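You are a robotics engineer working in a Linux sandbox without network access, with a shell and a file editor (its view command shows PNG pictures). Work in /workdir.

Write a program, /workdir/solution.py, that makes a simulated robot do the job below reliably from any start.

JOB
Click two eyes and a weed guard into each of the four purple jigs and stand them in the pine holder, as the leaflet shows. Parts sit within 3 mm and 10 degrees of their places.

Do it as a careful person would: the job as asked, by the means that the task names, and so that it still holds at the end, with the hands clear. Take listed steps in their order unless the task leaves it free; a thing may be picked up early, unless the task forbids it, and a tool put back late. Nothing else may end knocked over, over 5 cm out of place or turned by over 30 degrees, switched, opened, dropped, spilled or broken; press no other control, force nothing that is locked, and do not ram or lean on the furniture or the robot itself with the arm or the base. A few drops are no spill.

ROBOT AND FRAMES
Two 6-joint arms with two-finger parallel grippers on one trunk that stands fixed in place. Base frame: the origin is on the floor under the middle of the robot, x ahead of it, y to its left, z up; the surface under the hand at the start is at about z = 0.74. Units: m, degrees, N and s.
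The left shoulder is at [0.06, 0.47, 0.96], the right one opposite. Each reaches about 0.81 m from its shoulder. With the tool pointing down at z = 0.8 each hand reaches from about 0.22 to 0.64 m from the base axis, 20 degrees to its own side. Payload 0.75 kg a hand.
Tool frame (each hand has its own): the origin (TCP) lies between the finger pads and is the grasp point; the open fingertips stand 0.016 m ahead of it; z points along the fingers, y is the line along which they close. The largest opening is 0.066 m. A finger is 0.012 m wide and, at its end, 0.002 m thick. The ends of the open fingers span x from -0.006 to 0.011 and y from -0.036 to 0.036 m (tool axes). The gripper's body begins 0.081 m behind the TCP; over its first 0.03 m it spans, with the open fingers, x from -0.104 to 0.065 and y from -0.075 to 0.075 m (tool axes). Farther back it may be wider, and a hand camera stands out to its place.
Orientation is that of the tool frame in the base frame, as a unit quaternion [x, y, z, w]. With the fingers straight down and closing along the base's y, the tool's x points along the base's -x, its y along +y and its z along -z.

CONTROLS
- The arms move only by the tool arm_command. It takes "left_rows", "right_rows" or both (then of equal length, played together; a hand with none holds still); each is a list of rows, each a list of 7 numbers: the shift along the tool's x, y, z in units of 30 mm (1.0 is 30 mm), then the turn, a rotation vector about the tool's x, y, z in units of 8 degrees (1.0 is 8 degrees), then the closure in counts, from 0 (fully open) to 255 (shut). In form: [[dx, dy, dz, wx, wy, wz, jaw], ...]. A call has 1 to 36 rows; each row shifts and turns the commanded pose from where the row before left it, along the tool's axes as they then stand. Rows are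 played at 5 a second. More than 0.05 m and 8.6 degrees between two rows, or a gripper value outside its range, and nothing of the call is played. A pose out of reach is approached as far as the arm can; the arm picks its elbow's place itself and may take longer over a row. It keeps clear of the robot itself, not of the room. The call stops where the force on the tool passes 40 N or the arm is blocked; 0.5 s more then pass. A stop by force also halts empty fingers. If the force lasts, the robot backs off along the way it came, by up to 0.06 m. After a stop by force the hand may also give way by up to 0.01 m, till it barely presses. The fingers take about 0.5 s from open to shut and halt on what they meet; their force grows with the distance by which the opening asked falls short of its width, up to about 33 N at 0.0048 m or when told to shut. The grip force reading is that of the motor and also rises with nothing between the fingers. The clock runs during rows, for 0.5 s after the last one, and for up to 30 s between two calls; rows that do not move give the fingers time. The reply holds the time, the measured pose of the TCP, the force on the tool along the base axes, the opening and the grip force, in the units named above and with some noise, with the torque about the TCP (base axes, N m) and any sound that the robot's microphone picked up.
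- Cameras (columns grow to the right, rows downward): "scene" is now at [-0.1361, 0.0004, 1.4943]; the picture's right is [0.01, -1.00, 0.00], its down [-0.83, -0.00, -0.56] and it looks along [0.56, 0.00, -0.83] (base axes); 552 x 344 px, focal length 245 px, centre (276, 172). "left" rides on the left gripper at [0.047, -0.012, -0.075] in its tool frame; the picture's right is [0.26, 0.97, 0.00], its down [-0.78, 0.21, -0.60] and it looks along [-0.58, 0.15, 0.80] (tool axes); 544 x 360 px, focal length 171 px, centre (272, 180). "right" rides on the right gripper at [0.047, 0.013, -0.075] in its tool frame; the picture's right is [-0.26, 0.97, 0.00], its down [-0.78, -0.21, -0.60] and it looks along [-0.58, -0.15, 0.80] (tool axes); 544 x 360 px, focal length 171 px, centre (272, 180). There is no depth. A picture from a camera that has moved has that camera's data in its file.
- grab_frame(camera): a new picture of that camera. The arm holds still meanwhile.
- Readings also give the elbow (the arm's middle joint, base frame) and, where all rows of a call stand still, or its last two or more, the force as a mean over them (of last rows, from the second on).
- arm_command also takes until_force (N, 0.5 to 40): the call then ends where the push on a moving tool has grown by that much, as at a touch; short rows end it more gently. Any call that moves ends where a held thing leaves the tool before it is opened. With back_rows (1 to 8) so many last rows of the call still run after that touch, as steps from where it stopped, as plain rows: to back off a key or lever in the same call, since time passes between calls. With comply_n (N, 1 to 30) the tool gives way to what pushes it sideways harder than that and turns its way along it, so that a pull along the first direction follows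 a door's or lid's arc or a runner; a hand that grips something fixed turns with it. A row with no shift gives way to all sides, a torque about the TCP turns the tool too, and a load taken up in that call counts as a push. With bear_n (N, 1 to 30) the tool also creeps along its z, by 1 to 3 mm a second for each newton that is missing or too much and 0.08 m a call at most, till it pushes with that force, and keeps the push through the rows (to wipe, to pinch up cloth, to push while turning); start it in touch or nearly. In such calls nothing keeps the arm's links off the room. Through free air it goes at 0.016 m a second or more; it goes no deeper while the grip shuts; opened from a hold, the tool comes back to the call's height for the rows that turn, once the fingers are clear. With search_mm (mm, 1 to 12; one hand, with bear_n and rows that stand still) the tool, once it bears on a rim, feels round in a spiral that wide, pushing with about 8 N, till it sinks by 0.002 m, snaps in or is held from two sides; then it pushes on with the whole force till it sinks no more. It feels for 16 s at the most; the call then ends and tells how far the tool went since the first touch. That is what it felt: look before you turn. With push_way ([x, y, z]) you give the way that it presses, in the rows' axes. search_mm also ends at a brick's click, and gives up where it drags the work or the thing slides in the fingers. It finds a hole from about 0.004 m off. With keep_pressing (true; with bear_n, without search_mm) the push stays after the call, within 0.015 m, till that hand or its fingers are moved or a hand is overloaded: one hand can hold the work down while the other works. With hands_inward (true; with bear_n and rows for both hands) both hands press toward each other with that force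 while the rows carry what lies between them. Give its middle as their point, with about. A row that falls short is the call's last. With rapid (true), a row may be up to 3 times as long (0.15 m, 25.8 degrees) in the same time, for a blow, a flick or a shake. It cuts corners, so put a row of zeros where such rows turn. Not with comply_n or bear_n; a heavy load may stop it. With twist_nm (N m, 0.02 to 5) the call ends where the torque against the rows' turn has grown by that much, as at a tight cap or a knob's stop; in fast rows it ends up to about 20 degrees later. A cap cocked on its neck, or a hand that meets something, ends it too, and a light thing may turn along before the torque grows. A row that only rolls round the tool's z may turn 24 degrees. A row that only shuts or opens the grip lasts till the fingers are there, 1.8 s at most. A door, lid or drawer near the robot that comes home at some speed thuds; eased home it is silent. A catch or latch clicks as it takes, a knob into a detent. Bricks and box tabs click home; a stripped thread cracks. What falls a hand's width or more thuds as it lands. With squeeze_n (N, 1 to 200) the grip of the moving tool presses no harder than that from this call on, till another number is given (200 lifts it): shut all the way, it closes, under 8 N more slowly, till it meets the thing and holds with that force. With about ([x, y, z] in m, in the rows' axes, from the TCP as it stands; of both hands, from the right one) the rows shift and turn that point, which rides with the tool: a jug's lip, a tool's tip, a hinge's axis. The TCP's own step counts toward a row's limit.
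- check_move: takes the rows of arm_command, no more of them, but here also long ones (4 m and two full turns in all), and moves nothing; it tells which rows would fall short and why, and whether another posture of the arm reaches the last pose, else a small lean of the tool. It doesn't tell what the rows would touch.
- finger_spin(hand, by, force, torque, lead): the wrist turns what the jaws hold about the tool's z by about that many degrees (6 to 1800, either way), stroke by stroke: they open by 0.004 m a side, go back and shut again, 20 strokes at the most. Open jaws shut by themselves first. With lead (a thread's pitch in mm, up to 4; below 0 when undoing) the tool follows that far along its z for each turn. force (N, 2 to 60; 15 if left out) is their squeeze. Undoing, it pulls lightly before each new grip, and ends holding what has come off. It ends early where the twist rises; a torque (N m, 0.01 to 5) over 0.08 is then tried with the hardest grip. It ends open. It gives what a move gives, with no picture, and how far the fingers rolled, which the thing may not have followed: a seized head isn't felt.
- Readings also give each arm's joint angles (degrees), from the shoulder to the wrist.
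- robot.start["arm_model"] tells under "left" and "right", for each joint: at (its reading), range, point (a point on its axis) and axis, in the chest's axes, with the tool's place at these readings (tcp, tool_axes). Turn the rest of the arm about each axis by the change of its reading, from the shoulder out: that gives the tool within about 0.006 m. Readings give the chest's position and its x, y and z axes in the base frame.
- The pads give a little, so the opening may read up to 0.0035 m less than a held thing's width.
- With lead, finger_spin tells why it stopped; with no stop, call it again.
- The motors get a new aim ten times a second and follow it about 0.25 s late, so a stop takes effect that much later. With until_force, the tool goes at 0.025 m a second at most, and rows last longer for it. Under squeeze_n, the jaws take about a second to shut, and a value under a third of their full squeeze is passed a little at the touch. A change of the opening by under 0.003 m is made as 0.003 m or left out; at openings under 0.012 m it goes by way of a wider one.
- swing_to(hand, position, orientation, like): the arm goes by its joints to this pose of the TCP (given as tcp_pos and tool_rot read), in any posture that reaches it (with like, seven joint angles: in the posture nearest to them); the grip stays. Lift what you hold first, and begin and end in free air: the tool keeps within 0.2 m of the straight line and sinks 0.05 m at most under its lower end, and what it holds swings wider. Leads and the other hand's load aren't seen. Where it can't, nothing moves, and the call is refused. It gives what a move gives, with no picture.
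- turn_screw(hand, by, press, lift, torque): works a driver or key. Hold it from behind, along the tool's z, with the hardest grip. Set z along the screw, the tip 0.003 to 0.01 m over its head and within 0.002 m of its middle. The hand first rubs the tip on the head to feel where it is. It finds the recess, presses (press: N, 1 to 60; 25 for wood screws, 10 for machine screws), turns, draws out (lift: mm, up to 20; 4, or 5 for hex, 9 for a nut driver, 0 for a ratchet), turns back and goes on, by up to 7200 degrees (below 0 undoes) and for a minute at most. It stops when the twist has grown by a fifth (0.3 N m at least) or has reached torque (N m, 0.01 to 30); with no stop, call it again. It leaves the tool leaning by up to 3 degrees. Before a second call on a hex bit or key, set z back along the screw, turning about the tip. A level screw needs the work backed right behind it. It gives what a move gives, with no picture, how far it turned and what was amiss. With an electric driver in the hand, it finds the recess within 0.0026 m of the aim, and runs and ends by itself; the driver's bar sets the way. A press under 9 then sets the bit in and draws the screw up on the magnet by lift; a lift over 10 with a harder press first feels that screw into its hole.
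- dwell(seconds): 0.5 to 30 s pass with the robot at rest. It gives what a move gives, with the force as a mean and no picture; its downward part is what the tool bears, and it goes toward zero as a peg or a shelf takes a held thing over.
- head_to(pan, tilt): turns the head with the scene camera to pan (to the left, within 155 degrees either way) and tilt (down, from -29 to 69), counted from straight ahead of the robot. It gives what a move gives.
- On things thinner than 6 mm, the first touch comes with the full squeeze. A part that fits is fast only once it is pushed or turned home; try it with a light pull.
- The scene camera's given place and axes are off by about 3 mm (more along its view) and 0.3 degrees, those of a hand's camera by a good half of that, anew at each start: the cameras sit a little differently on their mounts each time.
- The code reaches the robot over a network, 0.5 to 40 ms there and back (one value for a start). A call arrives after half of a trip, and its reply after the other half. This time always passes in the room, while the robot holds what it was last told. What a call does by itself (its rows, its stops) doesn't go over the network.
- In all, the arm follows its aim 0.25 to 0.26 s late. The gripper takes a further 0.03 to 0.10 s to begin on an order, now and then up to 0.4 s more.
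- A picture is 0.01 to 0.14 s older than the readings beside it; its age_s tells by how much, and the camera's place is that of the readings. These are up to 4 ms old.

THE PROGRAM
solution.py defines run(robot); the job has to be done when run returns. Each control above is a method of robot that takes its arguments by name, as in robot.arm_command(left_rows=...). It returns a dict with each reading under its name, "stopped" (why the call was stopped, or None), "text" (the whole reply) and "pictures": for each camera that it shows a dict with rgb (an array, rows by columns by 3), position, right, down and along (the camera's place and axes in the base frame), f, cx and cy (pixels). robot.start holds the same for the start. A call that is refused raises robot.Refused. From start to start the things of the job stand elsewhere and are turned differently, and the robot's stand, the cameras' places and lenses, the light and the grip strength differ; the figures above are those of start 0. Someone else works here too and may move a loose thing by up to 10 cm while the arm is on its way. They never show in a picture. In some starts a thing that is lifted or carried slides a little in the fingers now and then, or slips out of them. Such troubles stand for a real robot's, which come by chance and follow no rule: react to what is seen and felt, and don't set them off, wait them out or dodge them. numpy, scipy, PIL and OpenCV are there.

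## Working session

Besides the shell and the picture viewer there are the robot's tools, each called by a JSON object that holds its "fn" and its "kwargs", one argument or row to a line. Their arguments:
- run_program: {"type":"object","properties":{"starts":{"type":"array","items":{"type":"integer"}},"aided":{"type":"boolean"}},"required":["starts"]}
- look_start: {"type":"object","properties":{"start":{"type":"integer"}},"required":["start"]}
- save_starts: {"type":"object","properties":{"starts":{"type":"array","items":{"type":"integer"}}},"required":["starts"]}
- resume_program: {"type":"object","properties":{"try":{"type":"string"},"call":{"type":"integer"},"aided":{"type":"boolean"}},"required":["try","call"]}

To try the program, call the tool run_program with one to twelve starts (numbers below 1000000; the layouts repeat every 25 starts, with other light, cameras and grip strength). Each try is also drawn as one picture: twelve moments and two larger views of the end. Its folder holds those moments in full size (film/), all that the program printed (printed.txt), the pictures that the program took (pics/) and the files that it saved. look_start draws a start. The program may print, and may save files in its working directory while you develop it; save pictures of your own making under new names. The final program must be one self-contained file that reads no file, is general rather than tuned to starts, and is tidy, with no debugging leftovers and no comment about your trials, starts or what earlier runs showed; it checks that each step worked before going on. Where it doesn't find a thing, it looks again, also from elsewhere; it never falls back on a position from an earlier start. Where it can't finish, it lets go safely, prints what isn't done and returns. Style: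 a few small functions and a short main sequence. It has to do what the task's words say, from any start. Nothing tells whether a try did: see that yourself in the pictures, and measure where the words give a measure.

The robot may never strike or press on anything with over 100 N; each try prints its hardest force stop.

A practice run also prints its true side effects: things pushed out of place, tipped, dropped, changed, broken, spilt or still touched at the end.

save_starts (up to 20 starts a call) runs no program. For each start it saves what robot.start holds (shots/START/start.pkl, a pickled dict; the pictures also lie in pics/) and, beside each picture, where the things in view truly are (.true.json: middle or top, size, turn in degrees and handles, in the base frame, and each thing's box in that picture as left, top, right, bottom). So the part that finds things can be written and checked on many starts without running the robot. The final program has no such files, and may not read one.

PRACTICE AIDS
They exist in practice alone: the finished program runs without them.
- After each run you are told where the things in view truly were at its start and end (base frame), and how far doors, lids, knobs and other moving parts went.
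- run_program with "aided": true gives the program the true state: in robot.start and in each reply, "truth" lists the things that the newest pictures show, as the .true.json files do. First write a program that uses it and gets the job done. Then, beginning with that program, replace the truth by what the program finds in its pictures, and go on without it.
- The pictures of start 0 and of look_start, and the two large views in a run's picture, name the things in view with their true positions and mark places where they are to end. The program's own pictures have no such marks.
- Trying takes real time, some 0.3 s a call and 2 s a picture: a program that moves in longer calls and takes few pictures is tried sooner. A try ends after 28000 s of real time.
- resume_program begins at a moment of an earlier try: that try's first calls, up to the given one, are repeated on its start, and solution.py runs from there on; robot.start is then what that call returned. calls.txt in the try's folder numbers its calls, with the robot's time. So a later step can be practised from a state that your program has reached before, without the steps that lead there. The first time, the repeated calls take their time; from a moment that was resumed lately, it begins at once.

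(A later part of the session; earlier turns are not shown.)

{"fn": "run_program", "kwargs": {
  "starts": [105,106,107,108,109,112,113,115,117,118],
  "aided": true
}}

```text
start 105: the program ran to its end; ended at 1113 s after 713 calls; force stops 0; side effects: wj jig1 is still touched; picture: runs/031_start105/film.png
truly, at the start (base frame, m): pine jig holder middle [0.582, 0.08, 0.756], turned -169.0 degrees; musky jig middle [0.534, 0.373, 0.764], turned -67.0 degrees; musky jig middle [0.576, 0.384, 0.764], turned -72.0 degrees; musky jig middle [0.621, 0.407, 0.764], turned -65.0 degrees; musky jig middle [0.663, 0.417, 0.764], turned -70.0 degrees; stem eye middle [0.482, -0.135, 0.763], turned -75.0 degrees; stem eye middle [0.492, -0.173, 0.763], turned -75.0 degrees; stem eye middle [0.503, -0.212, 0.763], turned -75.0 degrees; jig board middle [0.59, 0.396, 0.747], turned -69.0 degrees; eye and guard board middle [0.56, -0.175, 0.752], turned -75.0 degrees
truly, at the end (base frame, m): pine jig holder middle [0.582, 0.084, 0.756], turned -169.0 degrees; musky jig middle [0.513, 0.076, 0.953], turned 23.0 degrees; musky jig middle [0.576, 0.384, 0.764], turned -72.0 degrees; musky jig middle [0.621, 0.407, 0.764], turned -65.0 degrees; musky jig middle [0.663, 0.417, 0.764], turned -70.0 degrees; stem eye middle [0.511, 0.062, 0.987], turned 172.0 degrees; eye and guard board middle [0.56, -0.175, 0.752], turned -74.0 degrees; jig board middle [0.59, 0.396, 0.747], turned -69.0 degrees; jig leaflet middle [0.888, 0.038, 0.873], turned -101.0 degrees
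DROP eye 54 []
X fit:right,left eye 58 injected drop
X fetch_stray:right,eye 83 the grip on the eye failed
X fetch_stray:left,eye 161 the left arm was stopped: stopped in row
X fetch_stray:left,eye 170 a thing is not where it was expected
X fetch_stray:left,eye 179 a thing is not where it was expected
X fetch_stray:left,eye 190 a thing is not where it was expected
X fetch_stray:left,eye 198 a thing is not where it was expected
X fetch_stray:right,eye 242 the grip on the eye failed
X fetch_stray:left,eye 289 a thing is not where it was expected
X fetch_stray:left,eye 319 the grip on the eye failed
X fetch_stray:left,eye 327 a thing is not where it was expected
X fetch_stray:right,eye 400 the grip on the eye failed
X fetch_stray:right,eye 427 the grip on the eye failed
X fetch_stray:right,eye 455 the grip on the eye failed
X fetch_stray:right,eye 478 the grip on the eye failed
X fetch_stray:right,eye 499 the grip on the eye failed
X fetch_stray:right,eye 523 the grip on the eye failed
X fetch_stray:right,eye 548 the grip on the eye failed
X fetch_stray:right,eye 570 the grip on the eye failed
X fetch_stray:right,eye 591 the grip on the eye failed
X fetch_stray:right,eye 617 the grip on the eye failed
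X fetch_stray:right,eye 642 the grip on the eye failed
X fetch_stray:right,eye 665 the grip on the eye failed
A dropped eye cannot be picked up
RECOVERED {'eye': 6, 'guard': 4} ['left eye']
calls 713

start 106: the program ran to its end; ended at 310 s after 195 calls; force stops 0; side effects: wj jig1 is still touched; picture: runs/031_start106/film.png
truly, at the start (base frame, m): pine jig holder middle [0.611, 0.048, 0.756], turned 77.0 degrees; musky jig middle [0.473, 0.377, 0.764], turned -112.0 degrees; musky jig middle [0.51, 0.355, 0.764], turned -117.0 degrees; musky jig middle [0.558, 0.339, 0.764], turned -110.0 degrees; musky jig middle [0.595, 0.317, 0.764], turned -115.0 degrees; stem eye middle [0.466, -0.233, 0.763], turned -84.0 degrees; stem eye middle [0.471, -0.273, 0.763], turned -84.0 degrees; long weed guard middle [0.595, -0.258, 0.785], turned -84.0 degrees; stem eye middle [0.475, -0.313, 0.763], turned -84.0 degrees; long weed guard middle [0.599, -0.302, 0.785], turned -84.0 degrees; eye and guard board middle [0.537, -0.286, 0.752], turned -84.0 degrees; jig board middle [0.528, 0.353, 0.747], turned -114.0 degrees
truly, at the end (base frame, m): pine jig holder middle [0.611, 0.048, 0.756], turned 77.0 degrees; musky jig middle [0.511, -0.027, 0.955], turned 152.0 degrees; musky jig middle [0.51, 0.355, 0.764], turned -117.0 degrees; musky jig middle [0.558, 0.339, 0.764], turned -110.0 degrees; musky jig middle [0.595, 0.317, 0.764], turned -115.0 degrees; stem eye middle [0.527, -0.04, 0.984], turned -179.0 degrees; long weed guard middle [0.604, -0.346, 0.785], turned -84.0 degrees; eye and guard board middle [0.538, -0.286, 0.752], turned -84.0 degrees; jig leaflet middle [0.829, -0.01, 0.873], turned -88.0 degrees; jig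 board middle [0.528, 0.353, 0.747], turned -114.0 degrees
DROP eye 39 []
X fit:right,left eye 43 injected drop
X lay_down:right 85 the right arm was stopped: stopped in ro
X put_away:right 85 the right arm was stopped: stopped in ro
X fetch_stray:right,eye 88 no posture reaches there
X fetch_stray:right,eye 90 no posture reaches there
X fetch_stray:right,eye 92 no posture reaches there
X fetch_stray:right,eye 94 no posture reaches there
X fetch_stray:right,eye 101 a thing is not where it was expected
X fetch_stray:right,eye 106 a thing is not where it was expected
X fetch_stray:right,eye 112 a thing is not where it was expected
X fetch_stray:right,eye 121 a thing is not where it was expected
X fetch_stray:right,eye 124 no posture reaches there
X fetch_stray:right,eye 126 no posture reaches there
X fetch_stray:right,eye 130 a thing is not where it was expected
X fetch_stray:right,eye 134 no posture reaches there
A dropped eye cannot be picked up
RECOVERED {'eye': 6, 'guard': 4} ['left eye']
calls 195

start 107: the program ran to its end; ended at 2129 s after 1494 calls; force stops 0; side effects: wj jig1 is still touched; picture: runs/031_start107/film.png
truly, at the start (base frame, m): pine jig holder middle [0.525, -0.017, 0.756], turned -167.0 degrees; musky jig middle [0.43, 0.292, 0.764], turned -99.0 degrees; musky jig middle [0.472, 0.28, 0.764], turned -104.0 degrees; musky jig middle [0.521, 0.275, 0.764], turned -97.0 degrees; musky jig middle [0.563, 0.262, 0.764], turned -102.0 degrees; stem eye middle [0.442, -0.216, 0.763], turned -83.0 degrees; stem eye middle [0.497, -0.209, 0.763], turned -83.0 degrees; long weed guard middle [0.566, -0.195, 0.785], turned -83.0 degrees; stem eye middle [0.447, -0.255, 0.763], turned -83.0 degrees; stem eye middle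 [0.502, -0.249, 0.763], turned -83.0 degrees; long weed guard middle [0.571, -0.238, 0.785], turned -83.0 degrees; stem eye middle [0.452, -0.295, 0.763], turned -83.0 degrees; stem eye middle [0.507, -0.288, 0.763], turned -83.0 degrees; long weed guard middle [0.576, -0.282, 0.785], turned -83.0 degrees; stem eye middle [0.457, -0.335, 0.763], turned -83.0 degrees; stem eye middle [0.511, -0.328, 0.763], turned -83.0 degrees
truly, at the end (base frame, m): pine jig holder middle [0.532, -0.031, 0.756], turned -163.0 degrees; musky jig middle [0.501, -0.017, 0.963], turned 3.0 degrees; musky jig middle [0.472, 0.28, 0.764], turned -104.0 degrees; musky jig middle [0.521, 0.275, 0.764], turned -97.0 degrees; musky jig middle [0.563, 0.262, 0.764], turned -102.0 degrees; stem eye middle [0.492, -0.026, 0.997], turned -172.0 degrees; long weed guard middle [0.567, -0.195, 0.785], turned -83.0 degrees; long weed guard middle [0.572, -0.238, 0.785], turned -83.0 degrees; eye and guard board middle [0.515, -0.267, 0.752], turned -83.0 degrees; jig leaflet middle [0.8, 0.025, 0.873], turned -89.0 degrees; jig board middle [0.49, 0.282, 0.747], turned -101.0 degrees
DROP eye 60 []
X fit:right,left eye 64 injected drop
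X fetch_stray:right,eye 77 a thing is not where it was expected
X fetch_stray:right,eye 214 the grip on the eye failed
X fetch_stray:left,eye 264 the grip on the eye failed
X fetch_stray:right,eye 336 the hand does not get to its mark
X fetch_stray:left,eye 403 the grip on the eye failed
X fetch_stray:right,eye 456 the grip on the eye failed
X fetch_stray:left,eye 509 the grip on the eye failed
X fetch_stray:right,eye 554 the grip on the eye failed
X fetch_stray:left,eye 613 the grip on the eye failed
X fetch_stray:right,eye 674 the grip on the eye failed
X take_over:right 705 the hand does not get to its mark
X fetch_stray:left,eye 772 the grip on the eye failed
X fetch_stray:right,eye 823 the grip on the eye failed
X fetch_stray:right,eye 932 a thing is not where it was expected
X fetch_stray:left,eye 972 a thing is not where it was expected
X fetch_stray:right,eye 1029 the right arm cannot reach that far
X fetch_stray:left,eye 1086 the grip on the eye failed
X fetch_stray:right,eye 1129 a thing is not where it was expected
X fetch_stray:left,eye 1162 a thing is not where it was expected
X fetch_stray:right,eye 1214 a thing is not where it was expected
X fetch_stray:left,eye 1271 the grip on the eye failed
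X fetch_stray:right,eye 1317 a thing is not where it was expected
X fetch_stray:left,eye 1373 the grip on the eye failed
X fetch_stray:left,eye 1386 a thing is not where it was expected
X fetch_stray:right,eye 1415 a thing is not where it was expected
A dropped eye cannot be picked up
RECOVERED {'eye': 6, 'guard': 4} ['left eye']
calls 1494

start 108: the program ran to its end; ended at 397 s after 273 calls; force stops 0; side effects: wj jig1 is still touched; picture: runs/031_start108/film.png
truly, at the start (base frame, m): pine jig holder middle [0.536, 0.112, 0.756], turned 78.0 degrees; musky jig middle [0.374, 0.438, 0.764], turned -99.0 degrees; musky jig middle [0.416, 0.425, 0.764], turned -104.0 degrees; musky jig middle [0.466, 0.42, 0.764], turned -97.0 degrees; musky jig middle [0.507, 0.407, 0.764], turned -102.0 degrees; stem eye middle [0.374, -0.122, 0.763], turned -87.0 degrees; stem eye middle [0.429, -0.12, 0.763], turned -87.0 degrees; long weed guard middle [0.498, -0.11, 0.785], turned -87.0 degrees; stem eye middle [0.376, -0.162, 0.763], turned -87.0 degrees; stem eye middle [0.431, -0.159, 0.763], turned -87.0 degrees; long weed guard middle [0.5, -0.154, 0.785], turned -87.0 degrees; stem eye middle [0.378, -0.202, 0.763], turned -87.0 degrees; stem eye middle [0.433, -0.199, 0.763], turned -87.0 degrees; long weed guard middle [0.503, -0.198, 0.785], turned -87.0 degrees; stem eye middle [0.38, -0.242, 0.763], turned -87.0 degrees; stem eye middle [0.435, -0.239, 0.763], turned -87.0 degrees
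truly, at the end (base frame, m): pine jig holder middle [0.536, 0.112, 0.756], turned 78.0 degrees; musky jig middle [0.513, 0.029, 0.935], turned 73.0 degrees; musky jig middle [0.416, 0.425, 0.764], turned -104.0 degrees; musky jig middle [0.466, 0.42, 0.764], turned -97.0 degrees; musky jig middle [0.507, 0.407, 0.764], turned -102.0 degrees; stem eye middle [0.428, -0.121, 0.763], turned -86.0 degrees; long weed guard middle [0.498, -0.111, 0.785], turned -86.0 degrees; stem eye middle [0.52, 0.02, 0.969], turned 179.0 degrees; eye and guard board middle [0.442, -0.181, 0.752], turned -86.0 degrees; jig leaflet middle [0.777, 0.077, 0.873], turned -94.0 degrees
DROP eye 44 []
X fit:right,left eye 50 injected drop
X fetch_stray:right,eye 105 the hand does not get to its mark
X lay_down:right 161 the right arm was stopped: stopped in ro
X put_away:right 161 the right arm was stopped: stopped in ro
RECOVERED {'eye': 7, 'guard': 4} ['left eye']
calls 273

start 109: the program ran to its end; ended at 343 s after 228 calls; force stops 0; side effects: wj jig2 is still touched; picture: runs/031_start109/film.png
truly, at the start (base frame, m): pine jig holder middle [0.519, 0.068, 0.756], turned 12.0 degrees; musky jig middle [0.483, 0.436, 0.764], turned -89.0 degrees; musky jig middle [0.527, 0.431, 0.764], turned -94.0 degrees; musky jig middle [0.576, 0.435, 0.764], turned -87.0 degrees; musky jig middle [0.62, 0.43, 0.764], turned -92.0 degrees; stem eye middle [0.443, -0.12, 0.763], turned -101.0 degrees; stem eye middle [0.497, -0.13, 0.763], turned -101.0 degrees; long weed guard middle [0.567, -0.138, 0.785], turned -101.0 degrees; stem eye middle [0.436, -0.159, 0.763], turned -101.0 degrees; stem eye middle [0.49, -0.17, 0.763], turned -101.0 degrees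; long weed guard middle [0.559, -0.181, 0.785], turned -101.0 degrees; stem eye middle [0.428, -0.198, 0.763], turned -101.0 degrees; stem eye middle [0.482, -0.209, 0.763], turned -101.0 degrees; long weed guard middle [0.551, -0.224, 0.785], turned -101.0 degrees; stem eye middle [0.421, -0.238, 0.763], turned -101.0 degrees; stem eye middle [0.475, -0.248, 0.763], turned -101.0 degrees
truly, at the end (base frame, m): pine jig holder middle [0.519, 0.068, 0.756], turned 12.0 degrees; musky jig middle [0.483, 0.436, 0.764], turned -89.0 degrees; musky jig middle [0.506, 0.015, 0.946], turned -2.0 degrees; musky jig middle [0.576, 0.435, 0.764], turned -87.0 degrees; musky jig middle [0.62, 0.43, 0.764], turned -92.0 degrees; long weed guard middle [0.567, -0.138, 0.785], turned -101.0 degrees; long weed guard middle [0.559, -0.181, 0.785], turned -101.0 degrees; stem eye middle [0.493, 0.007, 0.979], turned -178.0 degrees; eye and guard board middle [0.496, -0.192, 0.752], turned -101.0 degrees; jig leaflet middle [0.803, 0.176, 0.873], turned -92.0 degrees
DROP eye 40 []
X fit:right,left eye 44 injected drop
X fetch_stray:right,eye 64 the grip on the eye failed
X fetch_stray:left,eye 97 the left arm cannot reach that far
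RECOVERED {'eye': 7, 'guard': 4} ['left eye']
calls 228

start 112: the program ran to its end; ended at 1154 s after 850 calls; force stops 0; side effects: wj jig1 is still touched; picture: runs/031_start112/film.png
truly, at the start (base frame, m): pine jig holder middle [0.467, 0.049, 0.756], turned 34.0 degrees; musky jig middle [0.431, 0.373, 0.764], turned -80.0 degrees; musky jig middle [0.474, 0.374, 0.764], turned -85.0 degrees; musky jig middle [0.523, 0.386, 0.764], turned -78.0 degrees; musky jig middle [0.566, 0.387, 0.764], turned -83.0 degrees; stem eye middle [0.367, -0.213, 0.763], turned -73.0 degrees; stem eye middle [0.419, -0.197, 0.763], turned -73.0 degrees; long weed guard middle [0.484, -0.171, 0.785], turned -73.0 degrees; stem eye middle [0.379, -0.252, 0.763], turned -73.0 degrees; stem eye middle [0.431, -0.235, 0.763], turned -73.0 degrees; long weed guard middle [0.497, -0.213, 0.785], turned -73.0 degrees; stem eye middle [0.391, -0.29, 0.763], turned -73.0 degrees; stem eye middle [0.443, -0.274, 0.763], turned -73.0 degrees; long weed guard middle [0.511, -0.255, 0.785], turned -73.0 degrees; stem eye middle [0.403, -0.328, 0.763], turned -73.0 degrees; stem eye middle [0.455, -0.312, 0.763], turned -73.0 degrees
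truly, at the end (base frame, m): pine jig holder middle [0.468, 0.056, 0.756], turned 34.0 degrees; musky jig middle [0.448, -0.02, 0.952], turned -9.0 degrees; musky jig middle [0.474, 0.374, 0.764], turned -85.0 degrees; musky jig middle [0.523, 0.386, 0.764], turned -78.0 degrees; musky jig middle [0.566, 0.387, 0.764], turned -83.0 degrees; stem eye middle [0.428, -0.025, 0.982], turned -175.0 degrees; long weed guard middle [0.496, -0.176, 0.785], turned -98.0 degrees; long weed guard middle [0.514, -0.257, 0.785], turned -74.0 degrees; eye and guard board middle [0.45, -0.253, 0.752], turned -74.0 degrees; jig leaflet middle [0.758, -0.016, 0.873], turned -88.0 degrees
DROP eye 50 []
X fit:right,left eye 54 injected drop
X fetch_stray:right,eye 78 the grip on the eye failed
X fetch_stray:left,eye 142 the hand does not get to its mark
X fetch_stray:right,eye 185 a thing is not where it was expected
X fetch_stray:left,eye 243 the left arm cannot reach that far
X fetch_stray:right,eye 277 a thing is not where it was expected
X fetch_stray:left,eye 319 a thing is not where it was expected
X fetch_stray:right,eye 379 the hand does not get to its mark
X fetch_stray:left,eye 427 a thing is not where it was expected
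X fetch_stray:right,eye 488 the grip on the eye failed
X fetch_stray:right,eye 512 the grip on the eye failed
X fetch_stray:right,eye 517 a thing is not where it was expected
X fetch_stray:left,eye 757 a thing is not where it was expected
A dropped eye cannot be picked up
RECOVERED {'eye': 6, 'guard': 4} ['left eye']
calls 850

start 113: the program ran to its end; ended at 645 s after 442 calls; force stops 7, the hardest at 60 N; side effects: wj jig1 is still touched; picture: runs/031_start113/film.png
truly, at the start (base frame, m): pine jig holder middle [0.52, 0.021, 0.756], turned 150.0 degrees; musky jig middle [0.476, 0.337, 0.764], turned -79.0 degrees; musky jig middle [0.519, 0.338, 0.764], turned -84.0 degrees; musky jig middle [0.568, 0.351, 0.764], turned -77.0 degrees; musky jig middle [0.611, 0.352, 0.764], turned -82.0 degrees; stem eye middle [0.421, -0.202, 0.763], turned -83.0 degrees; stem eye middle [0.475, -0.196, 0.763], turned -83.0 degrees; long weed guard middle [0.544, -0.182, 0.785], turned -83.0 degrees; stem eye middle [0.426, -0.242, 0.763], turned -83.0 degrees; stem eye middle [0.48, -0.236, 0.763], turned -83.0 degrees; long weed guard middle [0.549, -0.225, 0.785], turned -83.0 degrees; stem eye middle [0.43, -0.282, 0.763], turned -83.0 degrees; stem eye middle [0.485, -0.275, 0.763], turned -83.0 degrees; long weed guard middle [0.555, -0.269, 0.785], turned -83.0 degrees; stem eye middle [0.435, -0.321, 0.763], turned -83.0 degrees; stem eye middle [0.489, -0.315, 0.763], turned -83.0 degrees
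truly, at the end (base frame, m): pine jig holder middle [0.52, 0.021, 0.756], turned 150.0 degrees; musky jig middle [0.504, 0.029, 0.926], turned -65.0 degrees; musky jig middle [0.519, 0.338, 0.764], turned -84.0 degrees; musky jig middle [0.568, 0.351, 0.764], turned -77.0 degrees; musky jig middle [0.611, 0.352, 0.764], turned -82.0 degrees; stem eye middle [0.51, 0.025, 0.962], turned -59.0 degrees; long weed guard middle [0.545, -0.181, 0.785], turned -83.0 degrees; eye and guard board middle [0.493, -0.254, 0.752], turned -83.0 degrees; jig leaflet middle [0.83, 0.028, 0.873], turned -87.0 degrees; jig board middle [0.536, 0.347, 0.747], turned -81.0 degrees
DROP eye 46 []
X fit:right,left eye 50 injected drop
X fetch_stray:right,eye 112 the right arm was stopped: stopped in ro
X fetch_stray:right,eye 130 the right arm was stopped: stopped in ro
X fetch_stray:right,eye 149 the right arm was stopped: stopped in ro
X fetch_stray:right,eye 165 the right arm was stopped: stopped in ro
X fetch_stray:right,eye 181 the right arm was stopped: stopped in ro
X fetch_stray:right,eye 195 a thing is not where it was expected
X fetch_stray:right,eye 221 the right arm was stopped: stopped in ro
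X fetch_stray:right,eye 234 the right arm was stopped: stopped in ro
X fetch_part:right,eye 335 the grip on the eye failed
RECOVERED {'eye': 7, 'guard': 4} ['left eye']
calls 442

start 115: the program ran to its end; ended at 470 s after 272 calls; force stops 1, the hardest at 40 N; side effects: wj jig1 is still touched; picture: runs/031_start115/film.png
truly, at the start (base frame, m): pine jig holder middle [0.581, 0.031, 0.756], turned -99.0 degrees; musky jig middle [0.471, 0.338, 0.764], turned -101.0 degrees; musky jig middle [0.512, 0.324, 0.764], turned -106.0 degrees; musky jig middle [0.561, 0.317, 0.764], turned -99.0 degrees; musky jig middle [0.603, 0.303, 0.764], turned -104.0 degrees; stem eye middle [0.463, -0.193, 0.763], turned -94.0 degrees; stem eye middle [0.517, -0.197, 0.763], turned -94.0 degrees; long weed guard middle [0.588, -0.195, 0.785], turned -94.0 degrees; stem eye middle [0.46, -0.233, 0.763], turned -94.0 degrees; stem eye middle [0.515, -0.237, 0.763], turned -94.0 degrees; long weed guard middle [0.585, -0.239, 0.785], turned -94.0 degrees; stem eye middle [0.458, -0.273, 0.763], turned -94.0 degrees; stem eye middle [0.512, -0.277, 0.763], turned -94.0 degrees; long weed guard middle [0.582, -0.283, 0.785], turned -94.0 degrees; stem eye middle [0.455, -0.313, 0.763], turned -94.0 degrees; long weed guard middle [0.579, -0.327, 0.785], turned -94.0 degrees
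truly, at the end (base frame, m): pine jig holder middle [0.597, 0.025, 0.756], turned -95.0 degrees; musky jig middle [0.538, 0.037, 0.934], turned -164.0 degrees; musky jig middle [0.512, 0.324, 0.764], turned -106.0 degrees; musky jig middle [0.561, 0.317, 0.764], turned -99.0 degrees; musky jig middle [0.603, 0.303, 0.764], turned -104.0 degrees; stem eye middle [0.552, 0.031, 0.967], turned -174.0 degrees; jig leaflet middle [0.808, -0.06, 0.873], turned -81.0 degrees; eye and guard board middle [0.524, -0.257, 0.752], turned -94.0 degrees; jig board middle [0.53, 0.325, 0.747], turned -103.0 degrees
DROP eye 41 []
X fit:right,left eye 45 injected drop
X fetch_stray:right,eye 61 a thing is not where it was expected
X fetch_stray:right,eye 67 a thing is not where it was expected
X fetch_stray:right,eye 73 a thing is not where it was expected
X fetch_stray:right,eye 79 a thing is not where it was expected
X fetch_stray:right,eye 85 a thing is not where it was expected
X fetch_stray:right,eye 97 a thing is not where it was expected
X fetch_stray:right,eye 119 a thing is not where it was expected
X fetch_stray:left,eye 174 the left arm was stopped: stopped in row
X fetch_stray:right,eye 213 a thing is not where it was expected
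X fetch_stray:right,eye 219 a thing is not where it was expected
X fetch_stray:right,eye 225 a thing is not where it was expected
X fetch_stray:right,eye 231 a thing is not where it was expected
A dropped eye cannot be picked up
RECOVERED {'eye': 6, 'guard': 4} ['left eye']
calls 272

start 117: the program ran to its end; ended at 373 s after 278 calls; force stops 2, the hardest at 40 N; side effects: wj jig1 is still touched; picture: runs/031_start117/film.png
truly, at the start (base frame, m): pine jig holder middle [0.473, -0.028, 0.756], turned 163.0 degrees; musky jig middle [0.434, 0.343, 0.764], turned -70.0 degrees; musky jig middle [0.477, 0.351, 0.764], turned -75.0 degrees; musky jig middle [0.523, 0.371, 0.764], turned -68.0 degrees; musky jig middle [0.566, 0.379, 0.764], turned -73.0 degrees; stem eye middle [0.39, -0.246, 0.763], turned -68.0 degrees; stem eye middle [0.441, -0.225, 0.763], turned -68.0 degrees; long weed guard middle [0.503, -0.193, 0.785], turned -68.0 degrees; stem eye middle [0.405, -0.283, 0.763], turned -68.0 degrees; stem eye middle [0.456, -0.262, 0.763], turned -68.0 degrees; long weed guard middle [0.52, -0.234, 0.785], turned -68.0 degrees; stem eye middle [0.421, -0.32, 0.763], turned -68.0 degrees; stem eye middle [0.471, -0.299, 0.763], turned -68.0 degrees; long weed guard middle [0.537, -0.274, 0.785], turned -68.0 degrees; stem eye middle [0.436, -0.357, 0.763], turned -68.0 degrees; stem eye middle [0.487, -0.336, 0.763], turned -68.0 degrees
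truly, at the end (base frame, m): pine jig holder middle [0.474, -0.026, 0.756], turned 162.0 degrees; musky jig middle [0.515, 0.011, 0.949], turned 1.0 degrees; musky jig middle [0.477, 0.351, 0.764], turned -75.0 degrees; musky jig middle [0.523, 0.371, 0.764], turned -68.0 degrees; musky jig middle [0.566, 0.379, 0.764], turned -73.0 degrees; stem eye middle [0.508, 0.002, 0.984], turned 6.0 degrees; jig leaflet middle [0.774, -0.027, 0.873], turned -86.0 degrees; eye and guard board middle [0.467, -0.308, 0.752], turned -71.0 degrees; jig board middle [0.492, 0.362, 0.747], turned -72.0 degrees
DROP eye 44 []
X fit:right,left eye 48 injected drop
X fetch_stray:right,eye 82 the hand does not get to its mark
X fetch_stray:right,eye 141 the grip on the eye failed
X fetch_stray:right,eye 168 the right arm was stopped: stopped in ro
X fetch_stray:right,eye 192 the right arm was stopped: stopped in ro
RECOVERED {'eye': 7, 'guard': 4} ['left eye']
calls 278

start 118: the program ran to its end; ended at 1431 s after 977 calls; force stops 6, the hardest at 58 N; side effects: none; picture: runs/031_start118/film.png
truly, at the start (base frame, m): pine jig holder middle [0.522, 0.027, 0.756], turned -159.0 degrees; musky jig middle [0.48, 0.359, 0.764], turned -100.0 degrees; musky jig middle [0.522, 0.345, 0.764], turned -105.0 degrees; musky jig middle [0.571, 0.34, 0.764], turned -98.0 degrees; musky jig middle [0.613, 0.326, 0.764], turned -103.0 degrees; stem eye middle [0.462, -0.256, 0.763], turned -62.0 degrees; stem eye middle [0.511, -0.229, 0.763], turned -62.0 degrees; long weed guard middle [0.57, -0.191, 0.785], turned -62.0 degrees; stem eye middle [0.481, -0.291, 0.763], turned -62.0 degrees; stem eye middle [0.53, -0.265, 0.763], turned -62.0 degrees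; long weed guard middle [0.59, -0.23, 0.785], turned -62.0 degrees; stem eye middle [0.5, -0.326, 0.763], turned -62.0 degrees; long weed guard middle [0.611, -0.269, 0.785], turned -62.0 degrees; long weed guard middle [0.632, -0.307, 0.785], turned -62.0 degrees; eye and guard board middle [0.548, -0.278, 0.752], turned -62.0 degrees
truly, at the end (base frame, m): pine jig holder middle [0.522, 0.03, 0.756], turned -160.0 degrees; musky jig middle [0.522, 0.561, 0.749], turned -17.0 degrees; musky jig middle [0.522, 0.345, 0.764], turned -105.0 degrees; musky jig middle [0.571, 0.34, 0.764], turned -98.0 degrees; musky jig middle [0.613, 0.326, 0.764], turned -103.0 degrees; stem eye middle [0.51, -0.222, 0.763], turned -64.0 degrees; long weed guard middle [0.57, -0.184, 0.785], turned -64.0 degrees; stem eye middle [0.481, -0.283, 0.763], turned -59.0 degrees; stem eye middle [0.529, -0.258, 0.763], turned -64.0 degrees; long weed guard middle [0.59, -0.223, 0.785], turned -60.0 degrees; stem eye middle [0.548, -0.292, 0.763], turned -63.0 degrees; long weed guard middle [0.638, -0.268, 0.762], turned -141.0 degrees; stem eye middle [0.566, -0.328, 0.763], turned -61.0 degrees; long weed guard middle [0.634, -0.305, 0.785], turned -85.0 degrees; jig board middle [0.54, 0.347, 0.747], turned -102.0 degrees; eye and guard board middle [0.547, -0.27, 0.752], turned -62.0 degrees
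DROP eye 39 []
X fit:right,left eye 43 injected drop
X fetch_stray:right,eye 53 a thing is not where it was expected
X fetch_stray:left,eye 107 the grip on the eye failed
X fetch_stray:right,eye 169 a thing is not where it was expected
X fetch_stray:right,eye 268 the grip on the eye failed
X fetch_stray:left,eye 305 a thing is not where it was expected
X fetch_stray:right,eye 366 the hand does not get to its mark
X fetch_stray:right,eye 374 a thing is not where it was expected
X fetch_stray:right,eye 399 the grip on the eye failed
X fetch_stray:right,eye 420 the grip on the eye failed
X fetch_stray:right,eye 482 the grip on the eye failed
X fetch_part:right,eye 569 the grip on the eye failed
X fetch_stray:right,eye 594 the grip on the eye failed
X fetch_stray:right,eye 617 the grip on the eye failed
X fetch_stray:right,eye 640 the grip on the eye failed
X fetch_stray:right,eye 661 the grip on the eye failed
X fetch_stray:right,eye 682 the grip on the eye failed
X fetch_stray:right,eye 704 the right arm was stopped: stopped in ro
X fetch_stray:right,eye 727 the grip on the eye failed
X fetch_stray:right,eye 750 the grip on the eye failed
X fetch_stray:right,eye 773 the grip on the eye failed
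X put_away:right 805 the right arm was stopped: stopped in ro
X fetch_stray:right,eye 824 the grip on the eye failed
X fetch_stray:right,eye 866 a thing is not where it was expected
X fetch_stray:right,eye 883 the right arm was stopped: stopped in ro
X fetch_stray:right,eye 894 a thing is not where it was expected
X fetch_stray:right,eye 911 the right arm was stopped: stopped in ro
X fetch_stray:right,eye 925 the right arm was stopped: stopped in ro
X fetch_stray:right,eye 941 the right arm was stopped: stopped in ro
X fetch_stray:right,eye 967 the right arm was stopped: stopped in ro
Not done: 4 jigs are not finished and in the holder; 0 of those in it are not checked.
calls 977
```

```bash
cd /workdir; ls; wc -l src/*; cat mk.py; cat /tmp/drop.py; ls runs 2>/dev/null | tail -20
```

```text
arm.py
build.py
bun.py
dev.py
e1.py
ed.py
ex.py
fake.py
jm.py
lay2.py
lg.py
mk.py
mont.py
old
pics
plt.py
pp.py
runs
sh.py
shots
sm.py
solution.py
src
start0
stray.py
t1.py
t2.py
t3.py
t4.py
t5.py
tail.py
trk.py
vis.py
  112 src/a_geo.py
  197 src/b_arm.py
  125 src/c_shapes.py
  202 src/d_vis.py
   66 src/e_survey.py
  128 src/f_rig.py
  630 src/g_skills.py
  152 src/z_main.py
 1612 total
import glob,sys
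s=''.join(open(f).read() for f in sorted(glob.glob('/workdir/src/[a-y]_*.py')))
main=open(sys.argv[1] if len(sys.argv)>1 and sys.argv[1]!='final' else '/workdir/src/z_main.py').read()
if 'final' in sys.argv:
    import re
    s=re.sub(r'^ *note\(.*\n','',s+main,flags=re.M)
else: s+=main+open('/workdir/tail.py').read()
compile(s,'solution.py','exec'); open('/workdir/solution.py','w').write(s); print(len(s.splitlines()),'lines')
# fault injection for testing the recovery
import re
m=open('/workdir/src/z_main.py').read()
import sys
KIND=sys.argv[1]
m+='''

KIND=%r
_meet=meet
_DROP=dict(done=False)
def meet(rig, worker, goal):
    target=_meet(rig, worker, goal)
    holder=rig.other(worker)
    if not _DROP['done']:
        kind=KIND
        if kind=='mixed': kind=('eye','guard','jig')[int(abs(rig.robot.start['left_tcp_pos'][0])*1e4)%%3]
        if kind=='jig':
            k=int(abs(rig.robot.start['left_tcp_pos'][1])*1e4)%%4
            _DROP['n']=_DROP.get('n',0)+1
            victim=holder if _DROP['n']>(0,1,3,5)[k] else None
        else: victim=worker if worker.load and worker.load.name==kind else None
        if victim:
            _DROP['done']=True; _DROP['fitted']=len(holder.load.fitted); print('DROP',kind,_ST['n'],sorted(holder.load.fitted))
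            if victim is worker: target.align(goal@worker.load.pose@shift(z=30),5)
            load=victim.load; victim.load=None; victim.grip(35); victim.grip(0); victim.load=load
            raise Trouble('injected drop')
    return target
_advance=advance
def advance(rig):
    r=_advance(rig)
    h=rig.jig_hand
    if _DROP['done'] and not rig.strays and not rig.dropped and (len(rig.standing) and not rig.unchecked or h and len(h.load.fitted)>_DROP['fitted']):
        print('RECOVERED',{k:len(v) for k,v in rig.stock.items()},h and sorted(h.load.fitted)); raise SystemExit
    return r
_run1=run
def run(robot):
    try: _run1(robot)
    except SystemExit: pass
'''%KIND
m=m.replace('print("A step failed:", trouble)','pass')
open('/tmp/main_drop.py','w').write(m)
029_start55
029_start59
030_start47
030_start55
030_start56
030_start60
030_start61
030_start62
030_start71
030_start72
031_start105
031_start106
031_start107
031_start108
031_start109
031_start112
031_start113
031_start115
031_start117
031_start118
```

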